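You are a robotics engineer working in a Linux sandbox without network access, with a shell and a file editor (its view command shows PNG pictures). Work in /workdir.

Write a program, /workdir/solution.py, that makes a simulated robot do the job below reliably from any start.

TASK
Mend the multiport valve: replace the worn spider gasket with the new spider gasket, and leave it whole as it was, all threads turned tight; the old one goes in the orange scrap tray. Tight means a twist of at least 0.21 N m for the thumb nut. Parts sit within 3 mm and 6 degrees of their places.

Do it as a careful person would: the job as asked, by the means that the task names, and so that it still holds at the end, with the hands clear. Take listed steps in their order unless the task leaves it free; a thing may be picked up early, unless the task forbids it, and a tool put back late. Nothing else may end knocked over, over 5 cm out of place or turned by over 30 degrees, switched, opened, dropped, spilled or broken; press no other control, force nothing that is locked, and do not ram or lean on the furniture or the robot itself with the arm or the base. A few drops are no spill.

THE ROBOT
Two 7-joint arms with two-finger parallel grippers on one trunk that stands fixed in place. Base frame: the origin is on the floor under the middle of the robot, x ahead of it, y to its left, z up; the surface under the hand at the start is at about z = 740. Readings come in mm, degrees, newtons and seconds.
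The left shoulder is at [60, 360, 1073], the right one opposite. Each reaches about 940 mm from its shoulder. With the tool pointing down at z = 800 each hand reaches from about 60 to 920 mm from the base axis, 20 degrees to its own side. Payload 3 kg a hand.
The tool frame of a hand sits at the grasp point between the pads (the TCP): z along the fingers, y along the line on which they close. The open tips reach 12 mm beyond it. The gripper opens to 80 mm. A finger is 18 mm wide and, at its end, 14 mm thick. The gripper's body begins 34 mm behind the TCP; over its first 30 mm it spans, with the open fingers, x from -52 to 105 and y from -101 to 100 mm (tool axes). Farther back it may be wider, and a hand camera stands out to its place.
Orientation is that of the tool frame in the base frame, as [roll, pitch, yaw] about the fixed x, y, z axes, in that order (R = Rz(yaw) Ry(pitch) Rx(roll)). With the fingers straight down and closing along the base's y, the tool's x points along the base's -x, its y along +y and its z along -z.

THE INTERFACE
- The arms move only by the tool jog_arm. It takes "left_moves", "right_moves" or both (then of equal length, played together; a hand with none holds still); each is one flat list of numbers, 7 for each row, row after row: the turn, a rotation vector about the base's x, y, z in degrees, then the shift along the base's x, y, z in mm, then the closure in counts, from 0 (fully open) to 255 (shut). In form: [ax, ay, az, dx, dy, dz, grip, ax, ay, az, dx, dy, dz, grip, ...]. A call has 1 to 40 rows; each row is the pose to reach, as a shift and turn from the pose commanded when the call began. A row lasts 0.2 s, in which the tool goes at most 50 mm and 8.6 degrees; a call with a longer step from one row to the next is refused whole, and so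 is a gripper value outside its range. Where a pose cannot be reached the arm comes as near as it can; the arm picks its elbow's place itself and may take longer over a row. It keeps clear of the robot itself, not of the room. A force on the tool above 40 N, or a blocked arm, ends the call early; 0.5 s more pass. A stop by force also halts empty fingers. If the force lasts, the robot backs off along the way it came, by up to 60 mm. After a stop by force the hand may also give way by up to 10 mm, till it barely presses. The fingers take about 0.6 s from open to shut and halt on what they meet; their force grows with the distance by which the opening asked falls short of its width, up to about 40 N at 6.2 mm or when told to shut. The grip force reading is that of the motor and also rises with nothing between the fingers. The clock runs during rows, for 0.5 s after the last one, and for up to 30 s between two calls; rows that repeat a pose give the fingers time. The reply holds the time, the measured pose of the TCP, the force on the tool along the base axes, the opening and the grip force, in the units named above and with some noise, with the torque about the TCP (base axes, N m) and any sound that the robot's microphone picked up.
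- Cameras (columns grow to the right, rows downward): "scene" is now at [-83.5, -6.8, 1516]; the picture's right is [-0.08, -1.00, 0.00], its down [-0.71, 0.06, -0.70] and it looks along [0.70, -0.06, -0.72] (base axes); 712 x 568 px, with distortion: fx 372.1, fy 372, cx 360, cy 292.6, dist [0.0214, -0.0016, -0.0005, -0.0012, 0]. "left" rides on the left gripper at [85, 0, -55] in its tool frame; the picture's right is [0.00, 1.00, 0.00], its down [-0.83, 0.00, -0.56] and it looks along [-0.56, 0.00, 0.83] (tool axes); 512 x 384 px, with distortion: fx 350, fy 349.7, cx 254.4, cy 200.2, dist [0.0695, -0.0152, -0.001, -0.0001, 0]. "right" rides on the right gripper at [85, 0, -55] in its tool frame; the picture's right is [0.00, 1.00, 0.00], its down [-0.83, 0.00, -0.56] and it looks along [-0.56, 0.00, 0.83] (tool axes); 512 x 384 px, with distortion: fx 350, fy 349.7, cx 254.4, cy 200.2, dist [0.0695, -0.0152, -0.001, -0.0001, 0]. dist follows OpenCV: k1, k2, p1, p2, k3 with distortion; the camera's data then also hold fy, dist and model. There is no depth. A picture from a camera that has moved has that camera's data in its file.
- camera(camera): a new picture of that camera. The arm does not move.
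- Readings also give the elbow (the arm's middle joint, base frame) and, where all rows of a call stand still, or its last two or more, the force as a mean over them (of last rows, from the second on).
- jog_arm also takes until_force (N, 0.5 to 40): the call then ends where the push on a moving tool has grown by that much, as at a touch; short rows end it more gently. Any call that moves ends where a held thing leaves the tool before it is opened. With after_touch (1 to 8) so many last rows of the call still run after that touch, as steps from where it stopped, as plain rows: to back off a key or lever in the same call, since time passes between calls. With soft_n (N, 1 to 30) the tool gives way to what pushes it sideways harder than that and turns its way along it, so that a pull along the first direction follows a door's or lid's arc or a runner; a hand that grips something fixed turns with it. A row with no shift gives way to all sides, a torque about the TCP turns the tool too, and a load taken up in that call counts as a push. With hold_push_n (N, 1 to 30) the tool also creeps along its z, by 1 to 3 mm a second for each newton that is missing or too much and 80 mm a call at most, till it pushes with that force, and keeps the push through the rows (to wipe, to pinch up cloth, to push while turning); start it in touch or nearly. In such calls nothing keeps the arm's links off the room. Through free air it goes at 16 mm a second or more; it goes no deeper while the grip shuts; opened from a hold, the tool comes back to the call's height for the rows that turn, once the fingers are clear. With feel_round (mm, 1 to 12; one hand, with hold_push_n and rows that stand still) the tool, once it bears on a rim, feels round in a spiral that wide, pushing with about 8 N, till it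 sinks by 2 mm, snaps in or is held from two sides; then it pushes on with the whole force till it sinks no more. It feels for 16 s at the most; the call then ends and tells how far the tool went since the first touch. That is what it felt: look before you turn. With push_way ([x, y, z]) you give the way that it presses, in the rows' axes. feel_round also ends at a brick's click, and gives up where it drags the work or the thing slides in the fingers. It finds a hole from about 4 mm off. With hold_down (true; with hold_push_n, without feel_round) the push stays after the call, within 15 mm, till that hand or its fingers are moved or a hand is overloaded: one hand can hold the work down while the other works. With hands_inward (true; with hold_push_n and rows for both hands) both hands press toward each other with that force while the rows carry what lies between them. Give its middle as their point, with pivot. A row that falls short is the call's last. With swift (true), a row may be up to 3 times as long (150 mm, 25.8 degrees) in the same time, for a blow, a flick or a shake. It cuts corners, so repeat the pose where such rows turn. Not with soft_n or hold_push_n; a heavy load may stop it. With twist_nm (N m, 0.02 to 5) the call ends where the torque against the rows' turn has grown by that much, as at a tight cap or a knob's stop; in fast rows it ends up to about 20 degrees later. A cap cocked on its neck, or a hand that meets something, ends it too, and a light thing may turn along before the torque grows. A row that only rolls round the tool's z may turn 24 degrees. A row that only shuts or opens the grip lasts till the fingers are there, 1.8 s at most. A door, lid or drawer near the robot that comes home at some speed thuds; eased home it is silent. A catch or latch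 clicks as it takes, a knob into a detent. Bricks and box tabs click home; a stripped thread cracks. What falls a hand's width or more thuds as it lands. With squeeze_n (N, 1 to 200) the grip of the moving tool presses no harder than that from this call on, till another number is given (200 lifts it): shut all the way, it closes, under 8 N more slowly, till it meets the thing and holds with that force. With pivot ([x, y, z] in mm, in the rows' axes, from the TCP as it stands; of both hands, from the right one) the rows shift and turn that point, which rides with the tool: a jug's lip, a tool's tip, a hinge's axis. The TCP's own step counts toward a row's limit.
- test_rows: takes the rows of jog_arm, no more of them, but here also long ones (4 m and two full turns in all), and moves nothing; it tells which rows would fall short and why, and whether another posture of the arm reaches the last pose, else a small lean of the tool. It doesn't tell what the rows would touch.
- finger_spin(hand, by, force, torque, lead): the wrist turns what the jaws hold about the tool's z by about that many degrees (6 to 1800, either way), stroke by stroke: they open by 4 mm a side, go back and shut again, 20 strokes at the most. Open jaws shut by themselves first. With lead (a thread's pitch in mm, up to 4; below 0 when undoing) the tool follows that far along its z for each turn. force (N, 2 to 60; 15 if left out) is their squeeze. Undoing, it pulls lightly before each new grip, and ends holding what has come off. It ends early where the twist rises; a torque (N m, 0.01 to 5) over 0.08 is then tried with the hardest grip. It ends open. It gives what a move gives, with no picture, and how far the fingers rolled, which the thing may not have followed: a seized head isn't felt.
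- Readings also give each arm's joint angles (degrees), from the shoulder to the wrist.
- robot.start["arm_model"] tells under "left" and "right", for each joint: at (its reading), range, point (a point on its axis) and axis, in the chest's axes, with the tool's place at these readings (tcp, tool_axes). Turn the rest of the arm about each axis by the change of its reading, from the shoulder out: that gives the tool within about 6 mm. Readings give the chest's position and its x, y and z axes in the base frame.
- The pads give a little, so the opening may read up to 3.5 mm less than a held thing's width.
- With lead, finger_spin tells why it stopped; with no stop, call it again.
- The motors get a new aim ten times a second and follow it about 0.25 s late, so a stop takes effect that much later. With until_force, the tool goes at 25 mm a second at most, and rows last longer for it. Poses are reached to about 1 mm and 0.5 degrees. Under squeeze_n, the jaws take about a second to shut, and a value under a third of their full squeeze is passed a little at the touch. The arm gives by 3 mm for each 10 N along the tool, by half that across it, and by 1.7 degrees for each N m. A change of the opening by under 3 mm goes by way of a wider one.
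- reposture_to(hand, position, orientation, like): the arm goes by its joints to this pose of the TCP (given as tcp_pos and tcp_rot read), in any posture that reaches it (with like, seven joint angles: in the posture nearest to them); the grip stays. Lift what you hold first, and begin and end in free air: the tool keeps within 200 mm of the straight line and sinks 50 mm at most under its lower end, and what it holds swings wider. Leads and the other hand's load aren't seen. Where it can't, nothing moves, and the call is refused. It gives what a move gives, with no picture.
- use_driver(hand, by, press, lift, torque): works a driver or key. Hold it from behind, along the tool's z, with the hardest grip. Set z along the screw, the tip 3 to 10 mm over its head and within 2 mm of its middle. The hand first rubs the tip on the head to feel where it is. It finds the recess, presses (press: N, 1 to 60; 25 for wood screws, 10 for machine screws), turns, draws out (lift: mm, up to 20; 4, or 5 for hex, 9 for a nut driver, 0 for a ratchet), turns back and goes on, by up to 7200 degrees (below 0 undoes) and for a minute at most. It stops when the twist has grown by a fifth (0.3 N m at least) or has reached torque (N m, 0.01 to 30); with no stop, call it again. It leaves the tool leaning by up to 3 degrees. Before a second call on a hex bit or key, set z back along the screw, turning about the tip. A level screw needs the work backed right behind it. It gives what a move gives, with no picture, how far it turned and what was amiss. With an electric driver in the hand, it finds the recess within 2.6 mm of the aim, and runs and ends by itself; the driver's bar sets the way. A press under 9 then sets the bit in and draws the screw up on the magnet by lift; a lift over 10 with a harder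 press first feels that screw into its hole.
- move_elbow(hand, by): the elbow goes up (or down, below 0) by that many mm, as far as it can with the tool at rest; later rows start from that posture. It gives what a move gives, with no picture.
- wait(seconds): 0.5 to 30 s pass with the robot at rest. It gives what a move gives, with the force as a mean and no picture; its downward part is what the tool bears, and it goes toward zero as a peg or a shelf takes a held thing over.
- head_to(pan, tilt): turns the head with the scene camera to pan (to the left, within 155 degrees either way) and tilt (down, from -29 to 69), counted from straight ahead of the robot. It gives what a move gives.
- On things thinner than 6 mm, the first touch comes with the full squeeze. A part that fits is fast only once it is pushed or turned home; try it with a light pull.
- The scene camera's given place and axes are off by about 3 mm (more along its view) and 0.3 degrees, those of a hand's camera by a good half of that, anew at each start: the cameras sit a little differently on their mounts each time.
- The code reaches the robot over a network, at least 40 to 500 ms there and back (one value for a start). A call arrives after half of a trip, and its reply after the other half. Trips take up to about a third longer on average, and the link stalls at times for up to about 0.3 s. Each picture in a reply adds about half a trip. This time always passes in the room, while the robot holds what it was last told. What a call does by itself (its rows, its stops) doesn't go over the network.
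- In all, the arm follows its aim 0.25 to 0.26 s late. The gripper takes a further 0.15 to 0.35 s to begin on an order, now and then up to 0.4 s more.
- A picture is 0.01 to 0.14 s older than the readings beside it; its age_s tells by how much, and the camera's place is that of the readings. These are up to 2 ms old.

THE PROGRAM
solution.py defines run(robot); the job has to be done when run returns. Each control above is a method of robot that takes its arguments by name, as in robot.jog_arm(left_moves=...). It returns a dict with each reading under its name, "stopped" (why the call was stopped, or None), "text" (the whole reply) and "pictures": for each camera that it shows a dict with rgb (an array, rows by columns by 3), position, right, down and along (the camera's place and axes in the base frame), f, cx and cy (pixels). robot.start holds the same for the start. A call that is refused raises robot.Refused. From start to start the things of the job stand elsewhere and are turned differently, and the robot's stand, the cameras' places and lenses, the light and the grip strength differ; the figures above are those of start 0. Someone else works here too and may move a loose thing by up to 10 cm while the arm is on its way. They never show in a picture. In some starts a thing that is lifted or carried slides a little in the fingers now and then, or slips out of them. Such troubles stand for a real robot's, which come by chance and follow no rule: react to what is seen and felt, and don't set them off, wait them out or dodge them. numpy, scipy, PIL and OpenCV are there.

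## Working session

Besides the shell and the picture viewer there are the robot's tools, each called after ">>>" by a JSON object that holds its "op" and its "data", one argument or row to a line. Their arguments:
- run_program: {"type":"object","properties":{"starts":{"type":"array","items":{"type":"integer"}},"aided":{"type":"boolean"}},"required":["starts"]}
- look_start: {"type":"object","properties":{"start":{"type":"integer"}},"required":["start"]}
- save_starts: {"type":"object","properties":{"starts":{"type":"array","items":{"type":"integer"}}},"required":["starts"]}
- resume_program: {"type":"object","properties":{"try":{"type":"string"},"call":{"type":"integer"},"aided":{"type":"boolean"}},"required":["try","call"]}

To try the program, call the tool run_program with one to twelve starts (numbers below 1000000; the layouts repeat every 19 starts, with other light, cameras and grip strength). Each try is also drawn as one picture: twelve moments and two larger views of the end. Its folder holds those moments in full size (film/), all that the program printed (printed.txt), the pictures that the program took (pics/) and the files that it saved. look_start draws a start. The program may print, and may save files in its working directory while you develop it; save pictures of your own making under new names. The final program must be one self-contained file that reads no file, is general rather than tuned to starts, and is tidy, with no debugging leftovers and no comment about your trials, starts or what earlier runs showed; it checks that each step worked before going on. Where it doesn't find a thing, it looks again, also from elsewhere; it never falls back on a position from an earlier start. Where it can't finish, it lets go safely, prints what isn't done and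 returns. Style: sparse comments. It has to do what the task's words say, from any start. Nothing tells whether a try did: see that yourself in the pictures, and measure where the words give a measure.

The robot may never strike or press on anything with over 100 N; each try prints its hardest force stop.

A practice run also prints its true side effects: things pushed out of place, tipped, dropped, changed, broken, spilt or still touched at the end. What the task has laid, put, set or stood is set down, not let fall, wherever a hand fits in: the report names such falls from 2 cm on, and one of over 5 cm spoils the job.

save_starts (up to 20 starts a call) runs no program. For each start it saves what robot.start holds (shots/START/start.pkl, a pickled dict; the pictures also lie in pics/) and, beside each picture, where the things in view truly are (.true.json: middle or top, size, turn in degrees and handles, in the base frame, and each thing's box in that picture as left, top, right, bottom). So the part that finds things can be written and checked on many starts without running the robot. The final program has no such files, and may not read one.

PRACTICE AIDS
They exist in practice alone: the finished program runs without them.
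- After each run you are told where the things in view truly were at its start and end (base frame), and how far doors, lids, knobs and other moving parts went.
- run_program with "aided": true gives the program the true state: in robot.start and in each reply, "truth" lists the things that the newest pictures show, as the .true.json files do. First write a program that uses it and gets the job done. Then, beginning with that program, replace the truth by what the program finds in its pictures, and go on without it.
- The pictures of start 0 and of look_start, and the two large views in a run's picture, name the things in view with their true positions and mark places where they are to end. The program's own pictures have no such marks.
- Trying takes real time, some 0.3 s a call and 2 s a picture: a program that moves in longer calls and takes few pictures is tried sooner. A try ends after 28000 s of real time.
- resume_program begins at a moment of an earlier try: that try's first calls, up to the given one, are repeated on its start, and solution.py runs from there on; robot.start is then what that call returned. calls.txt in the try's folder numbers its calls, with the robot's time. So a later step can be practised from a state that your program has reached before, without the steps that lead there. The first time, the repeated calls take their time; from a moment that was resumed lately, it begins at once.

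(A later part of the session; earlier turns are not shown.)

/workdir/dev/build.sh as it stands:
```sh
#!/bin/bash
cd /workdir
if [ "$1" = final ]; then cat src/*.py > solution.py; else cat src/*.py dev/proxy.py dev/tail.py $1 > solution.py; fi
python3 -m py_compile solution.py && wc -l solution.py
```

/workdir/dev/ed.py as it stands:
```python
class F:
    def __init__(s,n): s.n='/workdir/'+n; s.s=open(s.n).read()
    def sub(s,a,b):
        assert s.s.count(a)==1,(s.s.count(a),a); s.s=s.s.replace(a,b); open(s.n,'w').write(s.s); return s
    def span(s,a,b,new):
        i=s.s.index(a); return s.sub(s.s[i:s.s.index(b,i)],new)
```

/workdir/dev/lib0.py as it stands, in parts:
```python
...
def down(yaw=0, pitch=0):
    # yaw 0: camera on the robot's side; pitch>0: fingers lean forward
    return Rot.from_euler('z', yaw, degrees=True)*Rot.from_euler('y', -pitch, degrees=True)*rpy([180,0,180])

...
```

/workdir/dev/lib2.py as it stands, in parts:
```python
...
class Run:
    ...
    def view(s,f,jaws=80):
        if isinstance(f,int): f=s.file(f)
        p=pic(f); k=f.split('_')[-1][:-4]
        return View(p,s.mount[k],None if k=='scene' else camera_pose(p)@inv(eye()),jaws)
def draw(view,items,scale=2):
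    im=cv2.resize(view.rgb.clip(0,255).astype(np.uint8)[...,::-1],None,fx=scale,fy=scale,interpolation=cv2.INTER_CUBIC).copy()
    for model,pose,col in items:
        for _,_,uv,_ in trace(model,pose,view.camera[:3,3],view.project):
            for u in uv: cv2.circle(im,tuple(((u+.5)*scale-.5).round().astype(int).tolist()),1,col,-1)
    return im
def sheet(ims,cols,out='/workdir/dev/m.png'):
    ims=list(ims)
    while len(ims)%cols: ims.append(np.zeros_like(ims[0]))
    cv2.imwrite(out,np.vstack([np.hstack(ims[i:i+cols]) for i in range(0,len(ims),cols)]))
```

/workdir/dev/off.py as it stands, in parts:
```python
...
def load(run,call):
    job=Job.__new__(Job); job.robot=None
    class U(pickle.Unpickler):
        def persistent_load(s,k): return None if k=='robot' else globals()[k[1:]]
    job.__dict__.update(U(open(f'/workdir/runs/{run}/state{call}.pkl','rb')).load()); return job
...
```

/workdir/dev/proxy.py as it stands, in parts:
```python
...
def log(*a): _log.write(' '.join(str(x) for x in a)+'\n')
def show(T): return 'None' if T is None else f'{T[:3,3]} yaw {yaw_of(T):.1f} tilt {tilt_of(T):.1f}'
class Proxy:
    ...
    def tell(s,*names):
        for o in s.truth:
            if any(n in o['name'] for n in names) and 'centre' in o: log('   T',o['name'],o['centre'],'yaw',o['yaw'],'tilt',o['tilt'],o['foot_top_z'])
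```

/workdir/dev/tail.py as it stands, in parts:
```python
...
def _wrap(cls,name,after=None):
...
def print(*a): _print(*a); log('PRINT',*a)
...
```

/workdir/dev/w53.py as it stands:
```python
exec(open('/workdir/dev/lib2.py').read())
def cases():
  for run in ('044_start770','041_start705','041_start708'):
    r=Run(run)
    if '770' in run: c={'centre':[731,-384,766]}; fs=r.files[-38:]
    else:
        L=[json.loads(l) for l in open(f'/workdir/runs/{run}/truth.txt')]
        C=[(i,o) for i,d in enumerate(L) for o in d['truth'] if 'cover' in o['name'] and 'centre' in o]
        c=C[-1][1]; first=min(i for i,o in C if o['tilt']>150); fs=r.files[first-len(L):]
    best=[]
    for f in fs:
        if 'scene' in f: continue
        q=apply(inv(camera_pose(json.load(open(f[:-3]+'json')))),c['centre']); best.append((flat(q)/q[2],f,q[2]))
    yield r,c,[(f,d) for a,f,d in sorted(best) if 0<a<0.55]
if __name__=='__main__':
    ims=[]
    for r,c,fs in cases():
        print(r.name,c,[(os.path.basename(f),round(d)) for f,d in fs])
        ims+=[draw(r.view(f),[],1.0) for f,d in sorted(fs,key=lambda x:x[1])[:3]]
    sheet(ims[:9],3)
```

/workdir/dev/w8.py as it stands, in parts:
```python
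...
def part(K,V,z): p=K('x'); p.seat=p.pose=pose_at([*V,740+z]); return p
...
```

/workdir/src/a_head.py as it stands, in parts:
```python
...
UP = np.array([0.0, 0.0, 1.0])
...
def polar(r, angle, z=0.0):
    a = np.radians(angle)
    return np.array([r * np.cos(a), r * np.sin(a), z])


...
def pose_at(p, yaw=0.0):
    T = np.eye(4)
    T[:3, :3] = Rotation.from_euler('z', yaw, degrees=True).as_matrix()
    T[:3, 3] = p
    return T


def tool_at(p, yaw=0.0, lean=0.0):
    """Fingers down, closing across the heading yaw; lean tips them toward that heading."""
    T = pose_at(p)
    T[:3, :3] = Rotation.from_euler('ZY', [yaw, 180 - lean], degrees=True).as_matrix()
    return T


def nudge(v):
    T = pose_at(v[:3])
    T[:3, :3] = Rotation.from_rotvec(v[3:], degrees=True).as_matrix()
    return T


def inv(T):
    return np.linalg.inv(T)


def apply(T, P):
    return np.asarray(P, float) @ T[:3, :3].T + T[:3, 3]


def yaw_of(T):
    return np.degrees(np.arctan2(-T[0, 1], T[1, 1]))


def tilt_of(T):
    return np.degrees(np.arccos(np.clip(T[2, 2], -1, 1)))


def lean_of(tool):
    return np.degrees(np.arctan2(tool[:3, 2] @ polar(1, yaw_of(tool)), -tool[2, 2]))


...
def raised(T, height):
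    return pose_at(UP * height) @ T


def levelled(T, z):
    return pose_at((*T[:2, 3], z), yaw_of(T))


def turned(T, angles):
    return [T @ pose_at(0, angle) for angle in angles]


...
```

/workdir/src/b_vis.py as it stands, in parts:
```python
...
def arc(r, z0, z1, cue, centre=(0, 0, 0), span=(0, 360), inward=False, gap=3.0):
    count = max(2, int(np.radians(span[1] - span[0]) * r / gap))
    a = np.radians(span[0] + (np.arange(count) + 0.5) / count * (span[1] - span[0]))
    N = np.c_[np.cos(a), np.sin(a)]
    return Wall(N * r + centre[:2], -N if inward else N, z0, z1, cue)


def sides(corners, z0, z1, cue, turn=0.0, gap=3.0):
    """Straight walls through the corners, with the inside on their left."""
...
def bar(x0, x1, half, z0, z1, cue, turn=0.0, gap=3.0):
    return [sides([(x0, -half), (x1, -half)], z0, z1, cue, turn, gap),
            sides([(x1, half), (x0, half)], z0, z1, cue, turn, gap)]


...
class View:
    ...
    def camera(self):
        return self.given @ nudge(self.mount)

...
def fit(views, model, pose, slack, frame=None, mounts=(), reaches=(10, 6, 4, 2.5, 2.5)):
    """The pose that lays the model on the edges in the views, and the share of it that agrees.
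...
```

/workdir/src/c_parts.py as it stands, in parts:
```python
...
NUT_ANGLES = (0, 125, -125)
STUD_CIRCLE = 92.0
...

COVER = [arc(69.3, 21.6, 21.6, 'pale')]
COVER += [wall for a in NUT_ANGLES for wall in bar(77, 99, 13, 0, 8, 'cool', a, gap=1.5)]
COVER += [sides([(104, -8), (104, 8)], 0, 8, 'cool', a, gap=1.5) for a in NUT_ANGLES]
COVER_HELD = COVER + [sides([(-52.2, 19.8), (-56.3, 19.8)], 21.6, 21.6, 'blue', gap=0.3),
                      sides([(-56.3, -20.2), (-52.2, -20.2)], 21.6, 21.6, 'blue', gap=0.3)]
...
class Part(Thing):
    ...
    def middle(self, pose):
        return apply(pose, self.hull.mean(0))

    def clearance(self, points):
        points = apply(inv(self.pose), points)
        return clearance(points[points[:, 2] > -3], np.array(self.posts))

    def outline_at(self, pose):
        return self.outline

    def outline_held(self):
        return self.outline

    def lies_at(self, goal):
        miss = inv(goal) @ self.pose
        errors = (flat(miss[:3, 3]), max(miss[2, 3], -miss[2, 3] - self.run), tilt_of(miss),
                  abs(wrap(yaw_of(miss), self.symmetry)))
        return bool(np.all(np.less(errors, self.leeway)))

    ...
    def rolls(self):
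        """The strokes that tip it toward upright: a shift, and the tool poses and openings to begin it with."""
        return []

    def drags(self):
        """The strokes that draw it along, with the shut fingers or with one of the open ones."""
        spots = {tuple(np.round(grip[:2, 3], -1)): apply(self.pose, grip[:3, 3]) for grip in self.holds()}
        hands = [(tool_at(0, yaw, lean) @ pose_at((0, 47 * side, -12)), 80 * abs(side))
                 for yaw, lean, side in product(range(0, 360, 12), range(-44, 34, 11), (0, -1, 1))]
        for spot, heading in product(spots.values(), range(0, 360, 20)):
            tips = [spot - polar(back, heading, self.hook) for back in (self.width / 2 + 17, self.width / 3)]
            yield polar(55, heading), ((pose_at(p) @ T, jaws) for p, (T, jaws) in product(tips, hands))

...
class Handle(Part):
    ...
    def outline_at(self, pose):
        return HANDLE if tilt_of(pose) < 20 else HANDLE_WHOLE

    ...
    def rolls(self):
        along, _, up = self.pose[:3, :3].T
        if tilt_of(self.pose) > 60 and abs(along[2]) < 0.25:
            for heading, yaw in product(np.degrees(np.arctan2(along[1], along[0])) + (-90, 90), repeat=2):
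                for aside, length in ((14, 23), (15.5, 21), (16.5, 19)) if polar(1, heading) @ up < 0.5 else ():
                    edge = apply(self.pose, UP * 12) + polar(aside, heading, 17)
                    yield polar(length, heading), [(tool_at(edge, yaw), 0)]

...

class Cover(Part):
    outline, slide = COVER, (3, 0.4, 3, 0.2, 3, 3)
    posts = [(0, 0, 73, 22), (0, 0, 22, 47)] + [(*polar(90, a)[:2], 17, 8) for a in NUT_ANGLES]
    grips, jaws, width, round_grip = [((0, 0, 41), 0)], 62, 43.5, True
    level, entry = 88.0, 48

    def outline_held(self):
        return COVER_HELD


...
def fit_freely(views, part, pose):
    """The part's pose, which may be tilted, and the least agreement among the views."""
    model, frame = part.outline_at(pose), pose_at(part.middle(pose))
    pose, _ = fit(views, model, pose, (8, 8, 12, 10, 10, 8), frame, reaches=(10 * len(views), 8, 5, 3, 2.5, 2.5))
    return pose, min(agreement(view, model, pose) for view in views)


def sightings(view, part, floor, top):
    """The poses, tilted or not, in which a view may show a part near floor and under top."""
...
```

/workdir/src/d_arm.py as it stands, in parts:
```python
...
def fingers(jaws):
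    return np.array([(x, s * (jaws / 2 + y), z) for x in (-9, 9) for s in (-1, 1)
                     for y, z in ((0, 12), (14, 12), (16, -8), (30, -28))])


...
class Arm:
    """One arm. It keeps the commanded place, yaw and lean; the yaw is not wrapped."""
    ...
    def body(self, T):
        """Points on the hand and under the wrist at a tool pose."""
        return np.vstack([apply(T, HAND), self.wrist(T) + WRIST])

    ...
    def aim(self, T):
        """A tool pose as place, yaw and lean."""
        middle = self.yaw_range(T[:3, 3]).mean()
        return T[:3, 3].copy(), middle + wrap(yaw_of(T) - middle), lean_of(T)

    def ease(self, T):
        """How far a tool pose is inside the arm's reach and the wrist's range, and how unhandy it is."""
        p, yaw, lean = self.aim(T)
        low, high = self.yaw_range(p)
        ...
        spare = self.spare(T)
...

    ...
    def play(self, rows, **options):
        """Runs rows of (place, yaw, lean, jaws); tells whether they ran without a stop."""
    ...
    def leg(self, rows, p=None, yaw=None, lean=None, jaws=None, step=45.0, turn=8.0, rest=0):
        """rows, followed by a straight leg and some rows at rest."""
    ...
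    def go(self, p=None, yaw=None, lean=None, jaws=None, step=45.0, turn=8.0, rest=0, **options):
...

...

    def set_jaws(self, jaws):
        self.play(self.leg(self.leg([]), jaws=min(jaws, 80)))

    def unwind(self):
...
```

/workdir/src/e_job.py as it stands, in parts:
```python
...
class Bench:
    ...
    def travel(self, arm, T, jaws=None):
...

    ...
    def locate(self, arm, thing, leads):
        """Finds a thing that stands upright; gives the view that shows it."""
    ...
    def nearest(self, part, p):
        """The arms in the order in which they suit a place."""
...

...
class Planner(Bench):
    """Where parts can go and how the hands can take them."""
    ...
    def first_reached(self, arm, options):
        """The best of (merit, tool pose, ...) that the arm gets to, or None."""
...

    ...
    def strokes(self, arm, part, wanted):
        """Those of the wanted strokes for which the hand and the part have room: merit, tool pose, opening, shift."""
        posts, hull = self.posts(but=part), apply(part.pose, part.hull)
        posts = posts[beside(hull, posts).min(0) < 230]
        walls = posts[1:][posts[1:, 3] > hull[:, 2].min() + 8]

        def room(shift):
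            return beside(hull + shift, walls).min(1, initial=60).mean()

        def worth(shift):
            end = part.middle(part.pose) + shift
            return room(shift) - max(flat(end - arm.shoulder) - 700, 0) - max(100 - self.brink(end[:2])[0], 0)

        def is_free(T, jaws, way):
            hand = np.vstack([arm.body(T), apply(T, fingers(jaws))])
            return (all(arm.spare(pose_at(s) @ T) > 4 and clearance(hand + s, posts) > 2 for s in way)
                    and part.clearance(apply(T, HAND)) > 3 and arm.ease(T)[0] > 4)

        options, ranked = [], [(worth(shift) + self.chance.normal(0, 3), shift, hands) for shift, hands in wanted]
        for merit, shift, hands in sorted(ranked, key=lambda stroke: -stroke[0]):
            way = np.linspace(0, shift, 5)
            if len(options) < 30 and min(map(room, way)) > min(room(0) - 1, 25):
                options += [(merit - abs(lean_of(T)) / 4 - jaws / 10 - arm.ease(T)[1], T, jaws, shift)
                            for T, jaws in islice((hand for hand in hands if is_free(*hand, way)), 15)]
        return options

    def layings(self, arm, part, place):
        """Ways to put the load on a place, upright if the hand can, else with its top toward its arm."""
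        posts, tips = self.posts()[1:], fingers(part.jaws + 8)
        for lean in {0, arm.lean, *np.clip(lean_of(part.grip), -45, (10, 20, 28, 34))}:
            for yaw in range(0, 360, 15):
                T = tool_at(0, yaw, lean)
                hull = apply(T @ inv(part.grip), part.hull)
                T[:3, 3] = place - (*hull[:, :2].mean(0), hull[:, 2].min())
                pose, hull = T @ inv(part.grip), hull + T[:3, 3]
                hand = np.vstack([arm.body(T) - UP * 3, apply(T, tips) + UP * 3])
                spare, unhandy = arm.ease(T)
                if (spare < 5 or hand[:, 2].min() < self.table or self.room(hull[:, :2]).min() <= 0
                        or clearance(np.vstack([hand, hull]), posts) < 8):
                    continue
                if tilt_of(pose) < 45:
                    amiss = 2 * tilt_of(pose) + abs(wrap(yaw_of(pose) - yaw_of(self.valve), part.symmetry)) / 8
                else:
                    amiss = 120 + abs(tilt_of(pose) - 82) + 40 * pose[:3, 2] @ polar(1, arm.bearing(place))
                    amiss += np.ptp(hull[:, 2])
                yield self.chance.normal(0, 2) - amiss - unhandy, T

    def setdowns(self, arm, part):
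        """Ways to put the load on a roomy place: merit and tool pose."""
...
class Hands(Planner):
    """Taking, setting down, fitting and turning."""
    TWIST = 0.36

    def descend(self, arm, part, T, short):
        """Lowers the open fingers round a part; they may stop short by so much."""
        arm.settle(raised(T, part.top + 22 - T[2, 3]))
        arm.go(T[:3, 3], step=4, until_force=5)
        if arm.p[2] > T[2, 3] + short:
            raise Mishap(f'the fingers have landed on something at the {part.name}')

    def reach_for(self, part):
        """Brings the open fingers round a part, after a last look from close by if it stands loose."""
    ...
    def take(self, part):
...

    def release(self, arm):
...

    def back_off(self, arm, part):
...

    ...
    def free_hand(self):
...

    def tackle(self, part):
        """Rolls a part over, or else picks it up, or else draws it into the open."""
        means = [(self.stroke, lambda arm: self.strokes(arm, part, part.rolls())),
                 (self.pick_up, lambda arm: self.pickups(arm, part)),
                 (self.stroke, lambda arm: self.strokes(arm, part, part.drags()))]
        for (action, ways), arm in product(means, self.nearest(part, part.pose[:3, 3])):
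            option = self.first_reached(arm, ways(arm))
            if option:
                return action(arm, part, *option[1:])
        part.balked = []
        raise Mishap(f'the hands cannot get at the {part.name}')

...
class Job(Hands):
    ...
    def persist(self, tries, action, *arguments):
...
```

View /workdir/dev/m.png

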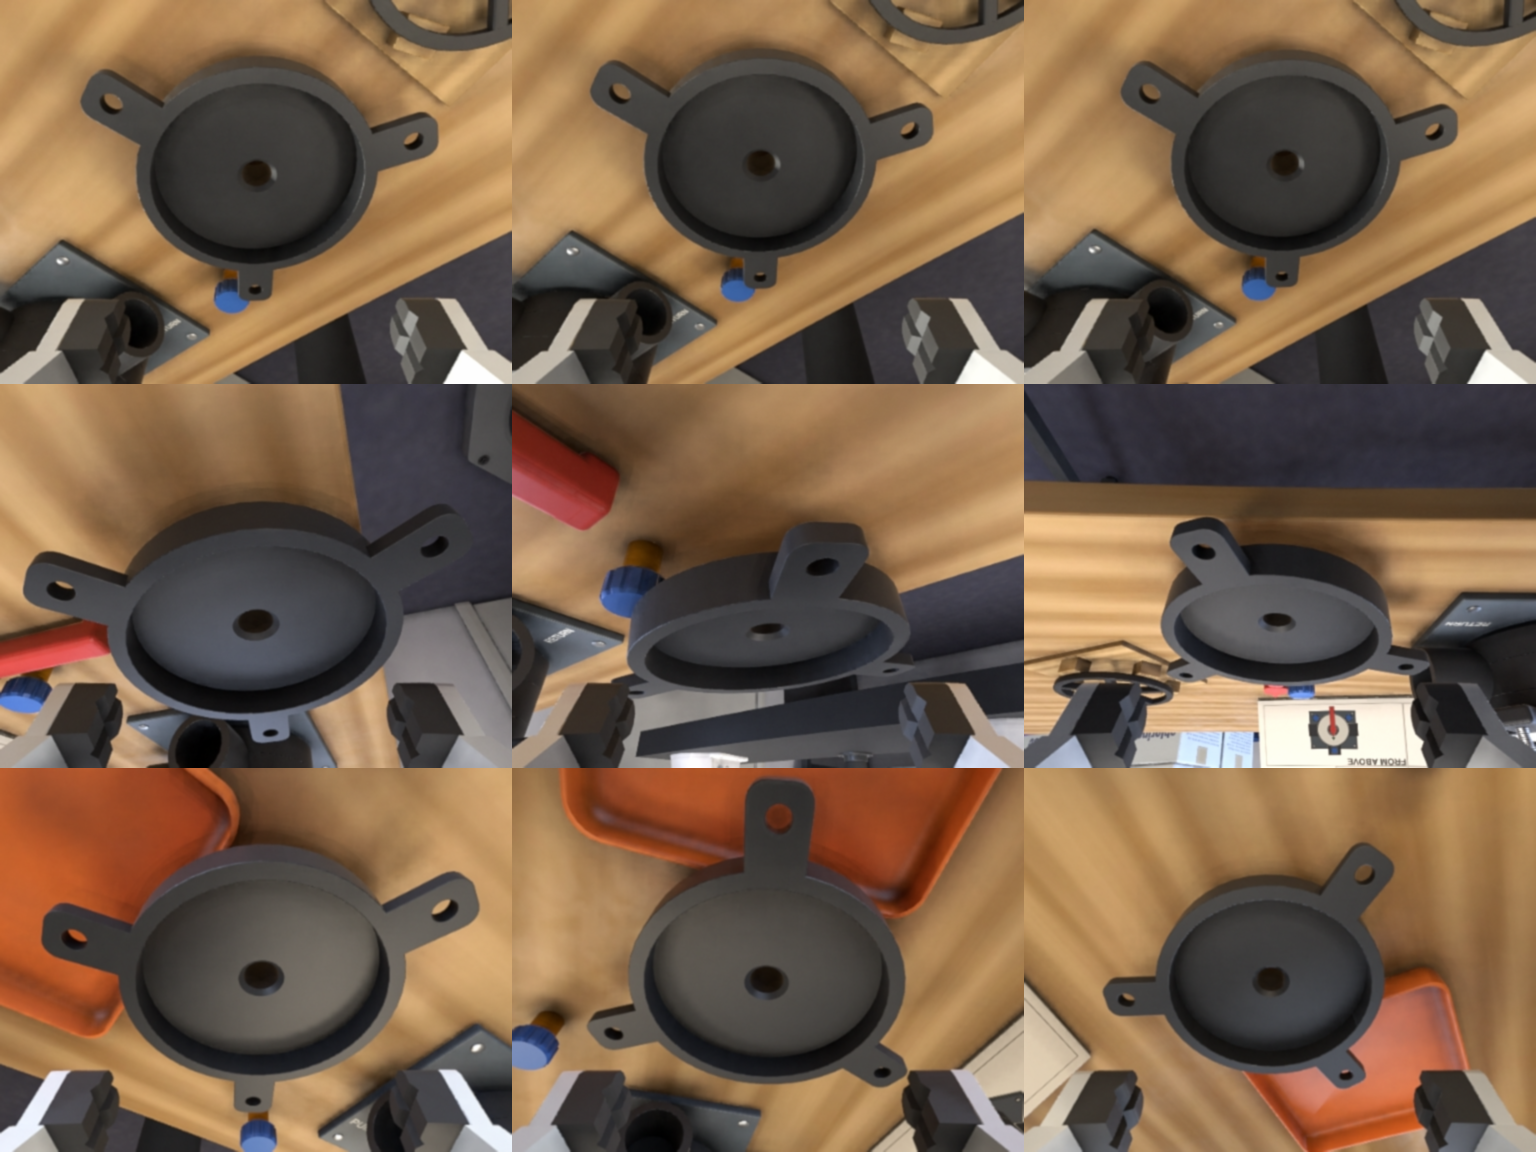

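```bash
cd /workdir; cp -r src old/src_045; python3 - <<'E'
exec(open('dev/ed.py').read())
f=F('src/c_parts.py')
f.span("COVER = [arc(69.3", "COVER_HELD =", """EARS = [wall for a in NUT_ANGLES for wall in bar(77, 99, 13, 0, 8, 'cool', a, gap=1.5)]
EARS += [sides([(104, -8), (104, 8)], 0, 8, 'cool', a, gap=1.5) for a in NUT_ANGLES]
COVER = EARS + [arc(69.3, 21.6, 21.6, 'pale')]
COVER_OVERTURNED = EARS + [arc(72.5, 0, 20, 'cool', span=span) for span in ((16, 109), (141, 219), (251, 344))]
""")
f.sub("""    def outline_held(self):
        return COVER_HELD
""","""    def outline_at(self, pose):
        return COVER if tilt_of(pose) < 90 else COVER_OVERTURNED

    def outline_held(self):
        return COVER_HELD

    def attitudes(self):
        yield from super().attitudes()
        for turns in np.split(np.arange(0, 360, 6), 3):
            yield turned(tool_at(0), turns)
""")
E
cat > dev/w54.py <<'E'
__name__='x'
exec(open('/workdir/dev/w53.py').read())
ims=[]
for (r,c,fs),(a,b) in zip(cases(),((193,195),(237,239),(267,271))):
    p=Cover('c'); p.pose=p.seat=r.valve@pose_at(UP*p.level); v,w=r.view(a),r.view(b)
    floor=apply(v.camera,UP*1); d=floor-v.camera[:3,3]; floor=floor+d*(740-floor[2])/d[2]
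    t=time.time(); found=sorted(sightings(v,p,floor,880),key=lambda m:-m[1]); print(r.name,floor,time.time()-t)
    for P,s in found[:6]:
        Q,s2=fit_freely([v,w],p,P); print('  ',round(s,2),round(s2,2),show(Q))
    Q,_=max((fit_freely([v,w],p,P) for P,s in found[:6]),key=lambda m:m[1])
    ims+=[draw(x,[(COVER_OVERTURNED,Q,(0,255,0))],1.0) for x in (v,w,r.view(fs[3][0]))]
    views=[r.view(f) for f,d in fs[:8]]
    for R,Z in product((71.5,72,72.5,73),(18,20,22)):
        m=EARS+[arc(R, 0, Z, 'cool', span=span) for span in ((16, 109), (141, 219), (251, 344))]
        P,s=fit(views,m,Q,(5,)*6); print('     ',R,Z,round(s,3),P[2,3].round(1),end='')
    print()
sheet(ims,3)
E
python3 dev/w54.py
```

```text
044_start770 [ 565.7 -396.7  740. ] 13.973913192749023
   0.64 0.66 [ 714.2 -386.9  786.7] yaw -168.5 tilt 177.1 axis [0.05, 0.01, -1.0]
   0.64 0.66 [ 714.2 -386.9  786.7] yaw -168.5 tilt 177.1 axis [0.05, 0.01, -1.0]
   0.55 0.52 [ 714.1 -387.   786.6] yaw 66.5 tilt 176.9 axis [0.05, 0.02, -1.0]
   0.54 0.51 [ 714.1 -386.9  786.3] yaw -58.1 tilt 176.6 axis [0.06, 0.02, -1.0]
   0.54 0.52 [ 714.1 -387.   786.6] yaw 66.5 tilt 176.9 axis [0.05, 0.02, -1.0]
   0.54 0.5 [ 714.1 -386.9  786.3] yaw -58.1 tilt 176.6 axis [0.06, 0.02, -1.0]
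      71.5 18 0.858 789.0      71.5 20 0.9 789.0      71.5 22 0.925 789.0      72 18 0.897 788.3      72 20 0.907 788.3      72 22 0.904 788.4      72.5 18 0.858 787.8      72.5 20 0.826 787.9      72.5 22 0.793 787.9      73 18 0.656 787.1      73 20 0.644 787.1      73 22 0.608 787.1
041_start705 [ 648.3 -237.6  740. ] 11.806427955627441
   0.62 0.64 [ 635.  -351.9  789.1] yaw 131.1 tilt 174.2 axis [0.09, 0.05, -0.99]
   0.6 0.64 [ 635.  -351.9  789.1] yaw 131.1 tilt 174.2 axis [0.09, 0.05, -0.99]
   0.6 0.64 [ 635.  -351.9  789.1] yaw 131.1 tilt 174.2 axis [0.09, 0.05, -0.99]
   0.59 0.64 [ 635.  -351.9  789.1] yaw 131.1 tilt 174.2 axis [0.09, 0.05, -0.99]
   0.59 0.62 [ 635.1 -352.3  788.9] yaw -103.8 tilt 174.0 axis [0.09, 0.05, -0.99]
   0.59 0.62 [ 635.1 -352.3  788.9] yaw -103.8 tilt 174.0 axis [0.09, 0.05, -0.99]
      71.5 18 0.565 789.8      71.5 20 0.622 789.8      71.5 22 0.645 789.8      72 18 0.583 788.0      72 20 0.648 789.2      72 22 0.629 789.8      72.5 18 0.594 788.3      72.5 20 0.613 789.1      72.5 22 0.542 790.2      73 18 0.538 788.6      73 20 0.52 789.3      73 22 0.494 790.2
041_start708 [879.2 272.  740. ] 12.440835952758789
   0.88 0.85 [823.8 304.1 787.6] yaw 157.8 tilt 177.4 axis [0.01, 0.04, -1.0]
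   0.88 0.85 [823.8 304.1 787.6] yaw 157.8 tilt 177.4 axis [0.01, 0.04, -1.0]
   0.88 0.85 [823.8 304.1 787.6] yaw 157.8 tilt 177.4 axis [0.01, 0.04, -1.0]
   0.88 0.85 [823.8 304.1 787.6] yaw 157.8 tilt 177.4 axis [0.01, 0.04, -1.0]
   0.88 0.85 [823.8 304.1 787.6] yaw 157.8 tilt 177.4 axis [0.01, 0.04, -1.0]
   0.75 0.74 [824.  304.2 787.6] yaw 32.8 tilt 177.6 axis [0.01, 0.04, -1.0]
      71.5 18 0.788 788.8      71.5 20 0.824 788.8      71.5 22 0.865 788.8      72 18 0.806 788.3      72 20 0.846 788.2      72 22 0.842 788.3      72.5 18 0.797 787.9      72.5 20 0.81 787.9      72.5 22 0.731 787.9      73 18 0.683 787.5      73 20 0.642 787.7      73 22 0.63 787.7
```

```bash
cd /workdir; sed -i "s/arc(72.5, 0, 20, 'cool', span=span)/arc(71.8, 0, 21, 'cool', span=span)/" src/c_parts.py; cat dev/x9.py dev/proxy.py dev/tail.py; cat dev/ev2.sh
```

```text
# practice only: drop one part beside the valve again and again, and get hold of it again
def run(robot):
    robot=Proxy(robot); _robot.append(robot); job=Job(robot); job.persist(3,job.prepare)
    rng=np.random.default_rng([SEED,int(abs(robot.start['left_tcp_pos'][0])*10)])
    key=tuple(int(round(v/10)*10) for v in job.valve[:2,3])
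    STEP,RANGE,ANG=PLAN.get(key,PLAN[None]); k=-1
    def grab(part):
        part.goal=part.seat
        if not part.arm.load: job.reach_for(part); job.take(part)
    try:
        for _ in range(STEP): job.persist(8,job.attempt,*job.steps[0]); del job.steps[0]
        step,part=job.steps[0]; job.persist(8,job.attempt,grab,part)
        for k in range(CYCLES):
            arm=part.arm
            for _ in range(100):
                r,a=rng.uniform(*RANGE),arm.sign*rng.uniform(*ANG)
                P=pose_at(job.valve[:3,3]+polar(r,a,part.level+part.entry+15),rng.uniform(-TURN,TURN))
                m,P=job.stance(part,P,part.grip)
                if m>0: break
            try: job.travel(arm,P@part.grip); log('** FUMBLE',part.name,round(r),round(a)); job.release(arm)
            except Mishap as m: log('PRINT',m)
            part.astray=1; job.free_hand(); n=robot.n
            job.persist(8,job.attempt,grab,part); print('RECOVERED',part.name,k,robot.n-n)
    except Impasse as m: print('LOST',k,m)
    job.persist(4,job.clear_away)

# ---- practice logging (not part of the program)
_log=open('log.txt','w',buffering=1)
np.set_printoptions(precision=2,suppress=True,linewidth=220)
def log(*a): _log.write(' '.join(str(x) for x in a)+'\n')
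def show(T): return 'None' if T is None else f'{T[:3,3]} yaw {yaw_of(T):.1f} tilt {tilt_of(T):.1f}'
class Proxy:
    def __init__(s,r): s._r=r; s.start=r.start; s.Refused=r.Refused; s.n=0; s.truth=r.start.get('truth',[]); s.t=0; s.w=None
    def __getattr__(s,name):
        f=getattr(s._r,name)
        def call(**kw):
            try: rep=f(**kw)
            except s.Refused as e:
                log('REFUSED',name,e); raise
            s.n+=1
            if name=='test_rows':
                log(f'#{s.n} test_rows',rep['text'][:200]); return rep
            s.t=rep.get('time',s.t)
            sides=[d for d in ('left','right') if d+'_moves' in kw or d in (kw.get('camera'),kw.get('hand'))]
            opt={k:(len(v)//7 if k.endswith('moves') else v) for k,v in kw.items()}
            line=f"#{s.n} {s.t:.1f} {name[:3]} "+','.join(f'{k[:7]}={v}' for k,v in opt.items())
            for d in sides:
                if name!='camera': line+=f" p{rep[d+'_tcp_pos']} r{rep[d+'_tcp_rot']} F{rep[d+'_wrist_force']} Mz{rep[d+'_moment'][2]} w{rep[d+'_grip_width']} g{rep[d+'_grasp_force']} J{[round(j) for j in rep[d+'_joint angles'][:3]]} j7 {rep[d+'_joint angles'][6]}".replace(', ',' ')
            log(line)
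            if 'left_grip_width' in rep: s.w={d:rep[d+'_grip_width'] for d in ('left','right')}
            ex=[l for l in rep['text'].split('\n') if l.strip() and not l.startswith(('left_','right_','time','chest','head pan','stops so far','left joints allow','right joints allow'))]
            if ex and name!='camera': log('     >>',' | '.join(ex)[:170])
            if name=='camera' and 'truth' in rep:
                s.truth=rep['truth']
                import json
                open('truth.txt','a').write(json.dumps({'n':s.n,'truth':rep['truth'],'w':s.w})+'\n')
            return rep
        return call
    def tell(s,*names):
        for o in s.truth:
            if any(n in o['name'] for n in names) and 'centre' in o: log('   T',o['name'],o['centre'],'yaw',o['yaw'],'tilt',o['tilt'],o['foot_top_z'])
import traceback,functools,pickle,json
_run=run
def _tell(robot,part,pose=None):
    key={'thumb':'thumb nut','worn':'worn','new':'new spider','scrap':'orange'}.get(part.name.split()[0],part.name)
    pose=part.pose if pose is None else pose
    c=[o for o in robot.truth if key in o['name'] and 'centre' in o]
    if not c or pose is None: return ''
    off={'handle':(-36,0,12),'cover':(16,0,23.5),'rotor':(0,0,42),'thumb':(0,0,17),'scrap':(0,0,12.5)}.get(part.name.split()[0],(0,0,3.5))
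    e=apply(pose,off); o=min(c,key=lambda o:np.linalg.norm(e-o['centre']))
    return f" | est-true {e-o['centre']} dyaw {wrap(yaw_of(pose)-o['yaw']-90,part.symmetry):.1f} true {o['centre']} yaw {o['yaw']+90} tilt {o['tilt']}"
def _wrap(cls,name,after=None):
    f=getattr(cls,name)
    @functools.wraps(f)
    def g(self,*a,**k):
        names=[x.name for x in a if isinstance(x,Thing)]
        if after is None: log('==',name,*names)
        try: r=f(self,*a,**k)
        except (Mishap,Impasse) as m:
            if not getattr(m,'logged',0): log('!! MISHAP in',name,m); m.logged=1
            raise
        if after: after(self,r,*a)
        return r
    setattr(cls,name,g)
for n in ('take_off','put_on','scrap','take','seat','set_down','unscrew','screw','rescue','lay','free_hand','find','stroke','pick_up'): _wrap(Job,n)
_wrap(Job,'calibrate',lambda s,r,arm,*a: log('-- calibrate',arm.side,show(r),'q',round(_q[-1],2),'mount',json.dumps(list(arm.mount))))
_wrap(Job,'locate',lambda s,r,arm,t,*a: log('-- locate',t.name,show(t.pose),_tell(s.robot,t)))
_wrap(Job,'find',lambda s,r,t: log('-- found',t.name,show(t.pose),'axis',t.pose[:3,2],_tell(s.robot,t)))
_wrap(Job,'reach_for',lambda s,r,t: log('-- reach_for',t.name,show(t.pose),'q',np.round(_q[-2:],2),_tell(s.robot,t)))
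_wrap(Job,'vacancy',lambda s,r,t: log('-- vacancy',t.name,show(r)))
_wrap(Job,'stands_twist',lambda s,r,arm,t,*a: log('-- twist',r,t.turned))
_wrap(Job,'first_reached',lambda s,r,arm,o: log('-- option',arm.side,r and (round(r[0]),arm.aim(r[1]),r[2:3],len(r)>3 and (lean_of(r[3]) if r[3].ndim>1 else r[3]))))
def _regard(s,r,arm):
    t=arm.load; nom=t.nominal; D=inv(t.grip)@nom
    log('-- regard',t.name,'slide',D[:3,3],Rotation.from_matrix(D[:3,:3]).as_rotvec(degrees=True),'q',np.round(_q[-8:],2),_tell(s.robot,t,arm.tool@inv(t.grip)))
_wrap(Job,'regard',_regard)
_wrap(Job,'choose_grip',lambda s,r,t: setattr(t,'nominal',t.grip))
_wrap(Job,'sink',lambda s,r,arm,t,T: log('-- sink',t.name,r,'off',arm.tool[:3,3]-T[:3,3]))
_wrap(Job,'spot',lambda s,r,v,t,g: log('-- spot',t.name,show(r),'q',np.round(_q[-4:],2)))
_wrap(Part,'lies_at',lambda s,r,g: log('-- lies_at',s.name,r,show(inv(g)@s.pose),'q',round(_q[-1],2),_tell(_robot[0],s)))
_fit=fit; _q=[0]; _robot=[]
def fit(*a,**k):
    r=_fit(*a,**k); _q.append(r[1]); return r
_ff=fit_freely
def fit_freely(views,part,pose):
    r=_ff(views,part,pose)
    if len(views)>1: log('   pair',part.middle(r[0]),f'tilt {tilt_of(r[0]):.0f} q {r[1]:.2f}')
    return r
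_si=sightings
def sightings(*a):
    r=sorted(_si(*a),key=lambda m:-m[1]); log('-- sightings',*[f'{a[1].middle(T).round()} t{tilt_of(T):.0f} q{q:.2f};' for T,q in r[:5]]); return r
_print=print
def print(*a): _print(*a); log('PRINT',*a)
def run(robot):
    _robot.append(Proxy(robot))
    try: _run(_robot[0])
    except Exception:
        log(traceback.format_exc()); raise

# checkpoints
import io,base64,zlib
RESUME=None
class _P(pickle.Pickler):
    def persistent_id(s,o):
        if isinstance(o,Proxy): return 'robot'
        if isinstance(o,type) and o.__name__ in globals() and o.__module__==Job.__module__: return 'C'+o.__name__
def _dump(job):
    for a in (job.left,job.right): a.reply={k:v for k,v in a.reply.items() if k not in('pictures','arm_model')}
    d=dict(job.__dict__); d['steps']=[(f.__name__,p) for f,p in job.steps]
    with open(f'state{job.robot.n}.pkl','wb') as f: _P(f).dump(d)
def _load(job,data):
    class U(pickle.Unpickler):
        def persistent_load(s,k): return job.robot if k=='robot' else globals()[k[1:]]
    job.__dict__.update(U(io.BytesIO(data)).load()); job.steps=[(getattr(job,f),p) for f,p in job.steps]
_persist,_prepare,_init=Job.persist,Job.prepare,Job.__init__
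def _pe(s,tries,action,*a):
    if action.__name__=='attempt': log('== CHECKPOINT',14-len(s.steps),'call',s.robot.n); _dump(s)
    return _persist(s,tries,action,*a)
def _prep(s):
    if RESUME is None: _prepare(s)
def _in(s,robot):
    if RESUME is None: return _init(s,robot)
    s.robot=robot; robot.n=RESUME[0]; _load(s,zlib.decompress(base64.b64decode(RESUME[1])))
Job.persist,Job.prepare,Job.__init__=_pe,_prep,_in
#!/bin/bash
grep "MISHAP\|FUMBLE\|-- found\|option [a-z]* (\|RECOV\|^== stroke\|^== pick_up\|^== lay${2:+\|$2}" /workdir/runs/$1/log.txt | sed 's/np.float64//g;s/array//g;s/\.[0-9]*\(e-[0-9]*\)\?//g;s/  */ /g;s/ axis.*dyaw/ dyaw/;s/-- found [a-z0-9 ]*\[[^]]*\]/F/;s/-- option//;s/[][(),]//g;s/  */ /g' | paste -s -d' ' | sed 's/ F /\nF /g;s/\*\* /\n** /g'| cut -c1-170
```

```bash
cd /workdir; python3 - <<'E'
exec(open('dev/ed.py').read())
f=F('src/c_parts.py')
f.sub("""    def drags(self):
""","""    def pinches(self):
        \"\"\"The grips in which it can swing over to upright, each with the way toward its middle.\"\"\"
        return []

    def drags(self):
""")
f.sub("""    level, entry = 88.0, 48
""","""    level, entry = 88.0, 48
    ear, span = 26, 164
""")
f.sub("""class Cover(Part):
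""","""class Cover(Part):
    \"\"\"ear is the width of an ear, span the distance from there to the opposite edge.\"\"\"
""")
f.sub("""            yield turned(tool_at(0), turns)
""","""            yield turned(tool_at(0), turns)

    def pinches(self):
        for angle, way in product(NUT_ANGLES, (-1, 1)) if tilt_of(self.pose) > 90 else ():
            yield tool_at(polar(STUD_CIRCLE, angle, 4), angle + 90 + 90 * way), way
""")
f=F('src/d_arm.py')
f.sub("""    def set_jaws(self, jaws):
        self.play(self.leg(self.leg([]), jaws=min(jaws, 80)))
""","""    def set_jaws(self, jaws, squeeze=200):
        self.play(self.leg(self.leg([]), jaws=min(jaws, 80)), squeeze_n=squeeze)
""")
f=F('src/e_job.py')
f.sub("""                break
        return options

""","""                break
        return options

    def turnovers(self, arm, part):
        \"\"\"Ways to turn a part over like a page: merit, tool pose, grip as it hangs and the path that lays it down.\"\"\"
        posts, swings = self.posts(but=part), np.arange(70, -1, -10)

        def is_free(T):
            hand = np.vstack([arm.body(T), apply(T, fingers(part.ear + 20))])
            return arm.ease(T)[0] > 4 and clearance(hand, posts) > 1

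        for pinch, way in part.pinches():
            exact, part.grip = part.pose @ pinch, raised(pinch, 10)
            p, yaw, _ = arm.aim(exact)
            T = tool_at(p, yaw)
            if abs(exact[2, 1]) < 0.4 and is_free(T) and is_free(tool_at(p + UP * part.span, yaw, -30 * way)):
                for merit, end in self.setdowns(arm, part):
                    path = [tool_at(end[:3, 3] + polar(way * (part.span - x), yaw_of(end), z), yaw_of(end), way * lean)
                            for x, z, lean in [polar(part.span, swing, min(swing, 30)) for swing in swings]]
                    if all(map(is_free, path)):
                        merit -= 100 * abs(exact[2, 1]) + abs(arm.aim(end)[1] - yaw) / 10
                        yield merit, T, pinch @ nudge([0, 0, 0, 0, -75 * way, 0]), path

""")
f.sub("""    def tackle(self, part):
        \"\"\"Rolls a part over, or else""","""    def turn_over(self, arm, part, T, grip, path):
        \"\"\"Lifts a part in a light pinch till it hangs, tips it on in a firm one and lets it down over its edge.\"\"\"
        self.travel(arm, raised(T, part.top + 22 - T[2, 3]), part.ear + 20)
        self.descend(arm, part, T, 4)
        arm.set_jaws(0, self.PINCH)
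        arm.load, part.grip = part, grip
        arm.go(arm.p + UP * part.span, lean=-lean_of(path[0]), step=5, until_force=15)
        arm.set_jaws(0)
        self.travel(arm, path[0])
        for T in path[1:]:
            if not arm.go(*arm.aim(T), step=3, until_force=2.5):
                arm.set_jaws(0, self.PINCH)
        self.release(arm)
        part.pose = levelled(part.pose, self.table)
        self.back_off(arm, part)

    def tackle(self, part):
        \"\"\"Turns a part right way up, or else""")
f.sub("""        means = [(self.stroke, lambda arm: self.strokes(arm, part, part.rolls())),
""","""        means = [(self.turn_over, lambda arm: self.turnovers(arm, part)),
                 (self.stroke, lambda arm: self.strokes(arm, part, part.rolls())),
""")
f.sub("    TWIST = 0.36\n","    TWIST, PINCH = 0.36, 5\n")
E
cat > dev/w55.py <<'E'
exec(open('/workdir/dev/off.py').read())
for run,p,yaw in (('041_start705',(635,-352,789),131),('041_start708',(824,304,787.6),158)):
    st=sorted(int(f.split('state')[1][:-4]) for f in glob.glob(f'runs/{run}/state*'))
    job=load(run,st[-1]); c=job.cover; c.fitted=False
    for a in (job.left,job.right): a.load=None
    for dy in (0,30,60,90):
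        c.pose=tool_at(p,yaw+dy)
        for arm in job.nearest(c,c.pose[:3,3]):
            arm.p=np.array(p)+UP*150.
            t=time.time(); o=sorted(job.turnovers(arm,c),key=lambda o:-o[0]); print(run,dy,arm.side,len(o),round(time.time()-t,1))
            for m,T,g,path in o[:1]:
                print('   ',round(m),arm.aim(T),arm.aim(path[0]),arm.aim(path[-1]),show(path[0]@inv(g)))
            if o: break
E
python3 dev/w55.py
```

```text
041_start705 0 right 1356 26.8
    1 (array([ 543.5, -361.6,  785. ]), np.float64(5.999999999999972), np.float64(7.0167092985348775e-15)) (array([ 684.4, -706.3,  908.3]), np.float64(60.0), np.float64(-30.00000000000001)) (array([ 738.3, -612.9,  754.2]), np.float64(60.0), np.float64(7.016709298534876e-15)) [ 653.2 -760.2  840.4] yaw -74.7 tilt 45.0 axis [-0.35, -0.61, 0.71]
041_start705 30 right 1593 33.3
    10 (array([ 609.6, -263.6,  785. ]), np.float64(-73.99999999999997), np.float64(7.016709298534876e-15)) (array([ 701.8, -666.2,  908.3]), np.float64(-120.0), np.float64(-30.00000000000001)) (array([ 647.8, -759.6,  754.2]), np.float64(-120.0), np.float64(7.016709298534875e-15)) [ 732.9 -612.3  840.4] yaw 14.7 tilt 45.0 axis [0.35, 0.61, 0.71]
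041_start705 60 right 1587 33.6
    7 (array([ 568.8, -288.1,  785. ]), np.float64(-44.00000000000001), np.float64(7.0167092985348775e-15)) (array([ 697.8, -673.9,  908.3]), np.float64(-105.00000000000001), np.float64(-30.00000000000001)) (array([ 669.9, -778.1,  754.2]), np.float64(-105.00000000000001), np.float64(7.016709298534876e-15)) [ 713.9 -613.8  840.4] yaw 29.7 tilt 45.0 axis [0.18, 0.68, 0.71]
041_start705 90 right 1284 25.7
    13 (array([ 644.6, -443.5,  785. ]), np.float64(-84.00000000000003), np.float64(7.016709298534876e-15)) (array([ 705. , -691. ,  908.3]), np.float64(-45.0), np.float64(29.999999999999996)) (array([ 628.7, -614.7,  754.2]), np.float64(-45.000000000000014), np.float64(7.016709298534875e-15)) [ 749.  -735.   840.4] yaw 0.3 tilt 45.0 axis [0.5, -0.5, 0.71]
041_start708 0 left 6 1.9
    -45 (array([803.3, 393.6, 783.6]), np.float64(-77.0), np.float64(7.016709298534876e-15)) (array([817.4, 631.7, 908.3]), np.float64(-165.00000000000003), np.float64(-30.000000000000004)) (array([713.2, 603.8, 754.2]), np.float64(-165.00000000000003), np.float64(7.016709298534875e-15)) [877.5 647.9 840.4] yaw -30.3 tilt 45.0 axis [0.68, 0.18, 0.71]
041_start708 30 left 6 1.8
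    -51 (array([761.3, 371.3, 783.6]), np.float64(-46.99999999999998), np.float64(7.0167092985348775e-15)) (array([817.4, 631.7, 908.3]), np.float64(-165.00000000000003), np.float64(-30.000000000000004)) (array([713.2, 603.8, 754.2]), np.float64(-165.00000000000003), np.float64(7.016709298534875e-15)) [877.5 647.9 840.4] yaw -30.3 tilt 45.0 axis [0.68, 0.18, 0.71]
041_start708 60 left 6 0.6
    -52 (array([736. , 330.9, 783.6]), np.float64(-17.0), np.float64(7.016709298534876e-15)) (array([817.4, 631.7, 908.3]), np.float64(-165.00000000000003), np.float64(-30.000000000000004)) (array([713.2, 603.8, 754.2]), np.float64(-165.00000000000003), np.float64(7.016709298534875e-15)) [877.5 647.9 840.4] yaw -30.3 tilt 45.0 axis [0.68, 0.18, 0.71]
041_start708 90 left 12 1.3
    -43 (array([734.4, 283.3, 783.6]), np.float64(-167.00000000000003), np.float64(7.0167092985348775e-15)) (array([817.4, 631.7, 908.3]), np.float64(15.0), np.float64(29.999999999999996)) (array([713.2, 603.8, 754.2]), np.float64(14.999999999999993), np.float64(7.016709298534876e-15)) [877.5 647.9 840.4] yaw -30.3 tilt 45.0 axis [0.68, 0.18, 0.71]
```

```bash
cd /workdir; python3 - <<'E'
exec(open('dev/ed.py').read())
f=F('src/e_job.py')
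f.sub("""                for merit, end in self.setdowns(arm, part):
""","""                on_the_spot = (-100, tool_at(p + polar(way * part.span, yaw, self.table + 14 - p[2]), yaw))
                for merit, end in sorted(self.setdowns(arm, part), key=lambda o: -o[0])[:40] + [on_the_spot]:
""")
E
cat > dev/x10.py <<'E'

# practice only: lay the parked cover on its back, and recover it
_wrap(Job,'turn_over')
def _fr(s,arm,options):
    r=Planner.first_reached(s,arm,options); log('-- option',arm.side,r and (round(r[0]),arm.aim(r[1]))); return r
Job.first_reached=_fr
_sj=Arm.set_jaws
def _set(s,jaws,squeeze=200):
    if WATCH and s.load: s.robot.camera(camera='scene'); s.robot.tell('cover')
    _sj(s,jaws,squeeze)
Arm.set_jaws=_set; WATCH=[]
def run(robot):
    robot=Proxy(robot); _robot.append(robot); job=Job(robot); job.persist(3,job.prepare); k=-1
    def grab(part):
        part.goal=part.seat
        if not part.arm.load: job.reach_for(part); job.take(part)
    def flip(part):
        arm=part.arm; job.locate(arm,part,[part.pose]); posts=job.posts(but=part); o=[]
        for a,way in product(NUT_ANGLES,(-1,1)):
            T=part.pose@tool_at(polar(92,a,13),a+90+90*way); p,yaw,_=arm.aim(T); d=polar(way,yaw)
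            path=[T,tool_at(p+UP*190,yaw,30*way),tool_at(p+d*120+UP*175,yaw,-30*way),tool_at(p+d*184+UP*36,yaw)]
            o.append((min(min(arm.ease(P)[0],clearance(np.vstack([arm.body(P),apply(P,fingers(40))]),posts[1:])) for P in path),path))
        m,path=max(o,key=lambda x:x[0]); log('** FUMBLE',round(m),job.PINCH)
        job.travel(arm,raised(path[0],60),40); arm.go(path[0][:3,3],step=3,until_force=3); arm.set_jaws(0,job.PINCH)
        arm.load=part; arm.go(*arm.aim(path[1]),step=5); arm.set_jaws(0); arm.go(*arm.aim(path[2]),step=10); arm.set_jaws(0)
        arm.go(path[3][:3,3],step=4,until_force=2.5); arm.set_jaws(0,job.PINCH); arm.go(*arm.aim(path[3]),step=3,until_force=10)
        arm.set_jaws(44); arm.load=None; arm.go(arm.p+UP*60)
    try:
        for _ in range(5): job.persist(8,job.attempt,*job.steps[0]); del job.steps[0]
        part=job.cover; WATCH.append(1)
        for k,job.PINCH in enumerate(PINCHES):
            try: flip(part)
            except Mishap as m: log('PRINT',m); job.free_hand()
            part.astray=1; n=robot.n
            job.persist(3,job.rescue,part); print('RECOVERED',part.name,k,robot.n-n)
    except Impasse as m: print('LOST',k,m)
    except Exception: log(traceback.format_exc()); raise
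    job.persist(4,job.clear_away)
E
cp dev/x10.py dev/x.py; echo "PINCHES=(5,3)" >> dev/x.py; dev/build.sh dev/x.py
```

```text
1858 solution.py
```

>>> {"op": "run_program", "data": {
  "starts": [703,704],
  "aided": true
}}

```text
start 703: the program ran to its end; ended at 831 s after 286 calls; force stops 0; side effects: none; picture: runs/045_start703/film.png
truly, at the start (base frame, mm): new spider gasket middle [660.0, -497.0, 763.0], turned -120.0 degrees; valve cover middle [696.0, -110.0, 851.0], turned -90.0 degrees; valve handle middle [644.0, -110.0, 887.0], turned -90.0 degrees; thumb nut middle [772.0, -110.0, 853.0], turned -90.0 degrees; thumb nut middle [627.0, -35.0, 853.0], turned -90.0 degrees; thumb nut middle [627.0, -186.0, 853.0], turned -90.0 degrees; scrap top [700.0, 290.0, 744.0], turned -90.0 degrees; orange scrap tray middle [700.0, 290.0, 752.0], turned -90.0 degrees
truly, at the end (base frame, mm): new spider gasket middle [660.0, -497.0, 763.0], turned -120.0 degrees; valve rotor middle [680.0, -112.0, 849.0], turned -90.0 degrees; coil spring middle [680.0, -111.0, 831.0], turned -90.0 degrees; valve cover middle [702.0, -698.0, 763.0], turned -45.0 degrees; valve handle middle [695.0, -355.0, 752.0], turned -84.0 degrees; thumb nut middle [779.0, -299.0, 757.0], turned 135.0 degrees; thumb nut middle [640.0, 69.0, 757.0], turned 136.0 degrees; thumb nut middle [588.0, -279.0, 757.0], turned 111.0 degrees; scrap top [700.0, 290.0, 744.0], turned -90.0 degrees; gasket board middle [659.0, -496.0, 750.0], turned -120.0 degrees
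Trouble: the thumb nut 3 has not come down where it should.
RECOVERED cover 0 34
RECOVERED cover 1 77

start 704: the program ran to its end; ended at 622 s after 201 calls; force stops 0; side effects: mv nut on the floor; picture: runs/045_start704/film.png
truly, at the start (base frame, mm): new spider gasket middle [686.0, -444.0, 763.0], turned -90.0 degrees; valve cover middle [696.0, -60.0, 851.0], turned -90.0 degrees; valve handle middle [644.0, -60.0, 887.0], turned -90.0 degrees; thumb nut middle [772.0, -60.0, 853.0], turned -90.0 degrees; thumb nut middle [627.0, 15.0, 853.0], turned -90.0 degrees; thumb nut middle [627.0, -136.0, 853.0], turned -90.0 degrees; scrap top [700.0, 340.0, 744.0], turned -90.0 degrees
truly, at the end (base frame, mm): new spider gasket middle [686.0, -444.0, 763.0], turned -90.0 degrees; valve rotor middle [680.0, -60.0, 849.0], turned -90.0 degrees; valve cover middle [696.0, -60.0, 851.0], turned -90.0 degrees; valve handle middle [602.0, -625.0, 752.0], turned 0.0 degrees; thumb nut middle [718.0, -239.0, 757.0], turned 104.0 degrees; thumb nut middle [351.0, -115.0, 17.0], turned 139.0 degrees; thumb nut middle [627.0, -136.0, 853.0], turned -90.0 degrees; scrap top [700.0, 340.0, 744.0], turned -90.0 degrees
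Trouble: the thumb nut 1 has slipped out.
Trouble: the thumb nut 2 has slipped out.
Trouble: the thumb nut 2 has slipped out.
LOST -1 the thumb nut 2 is not found
```

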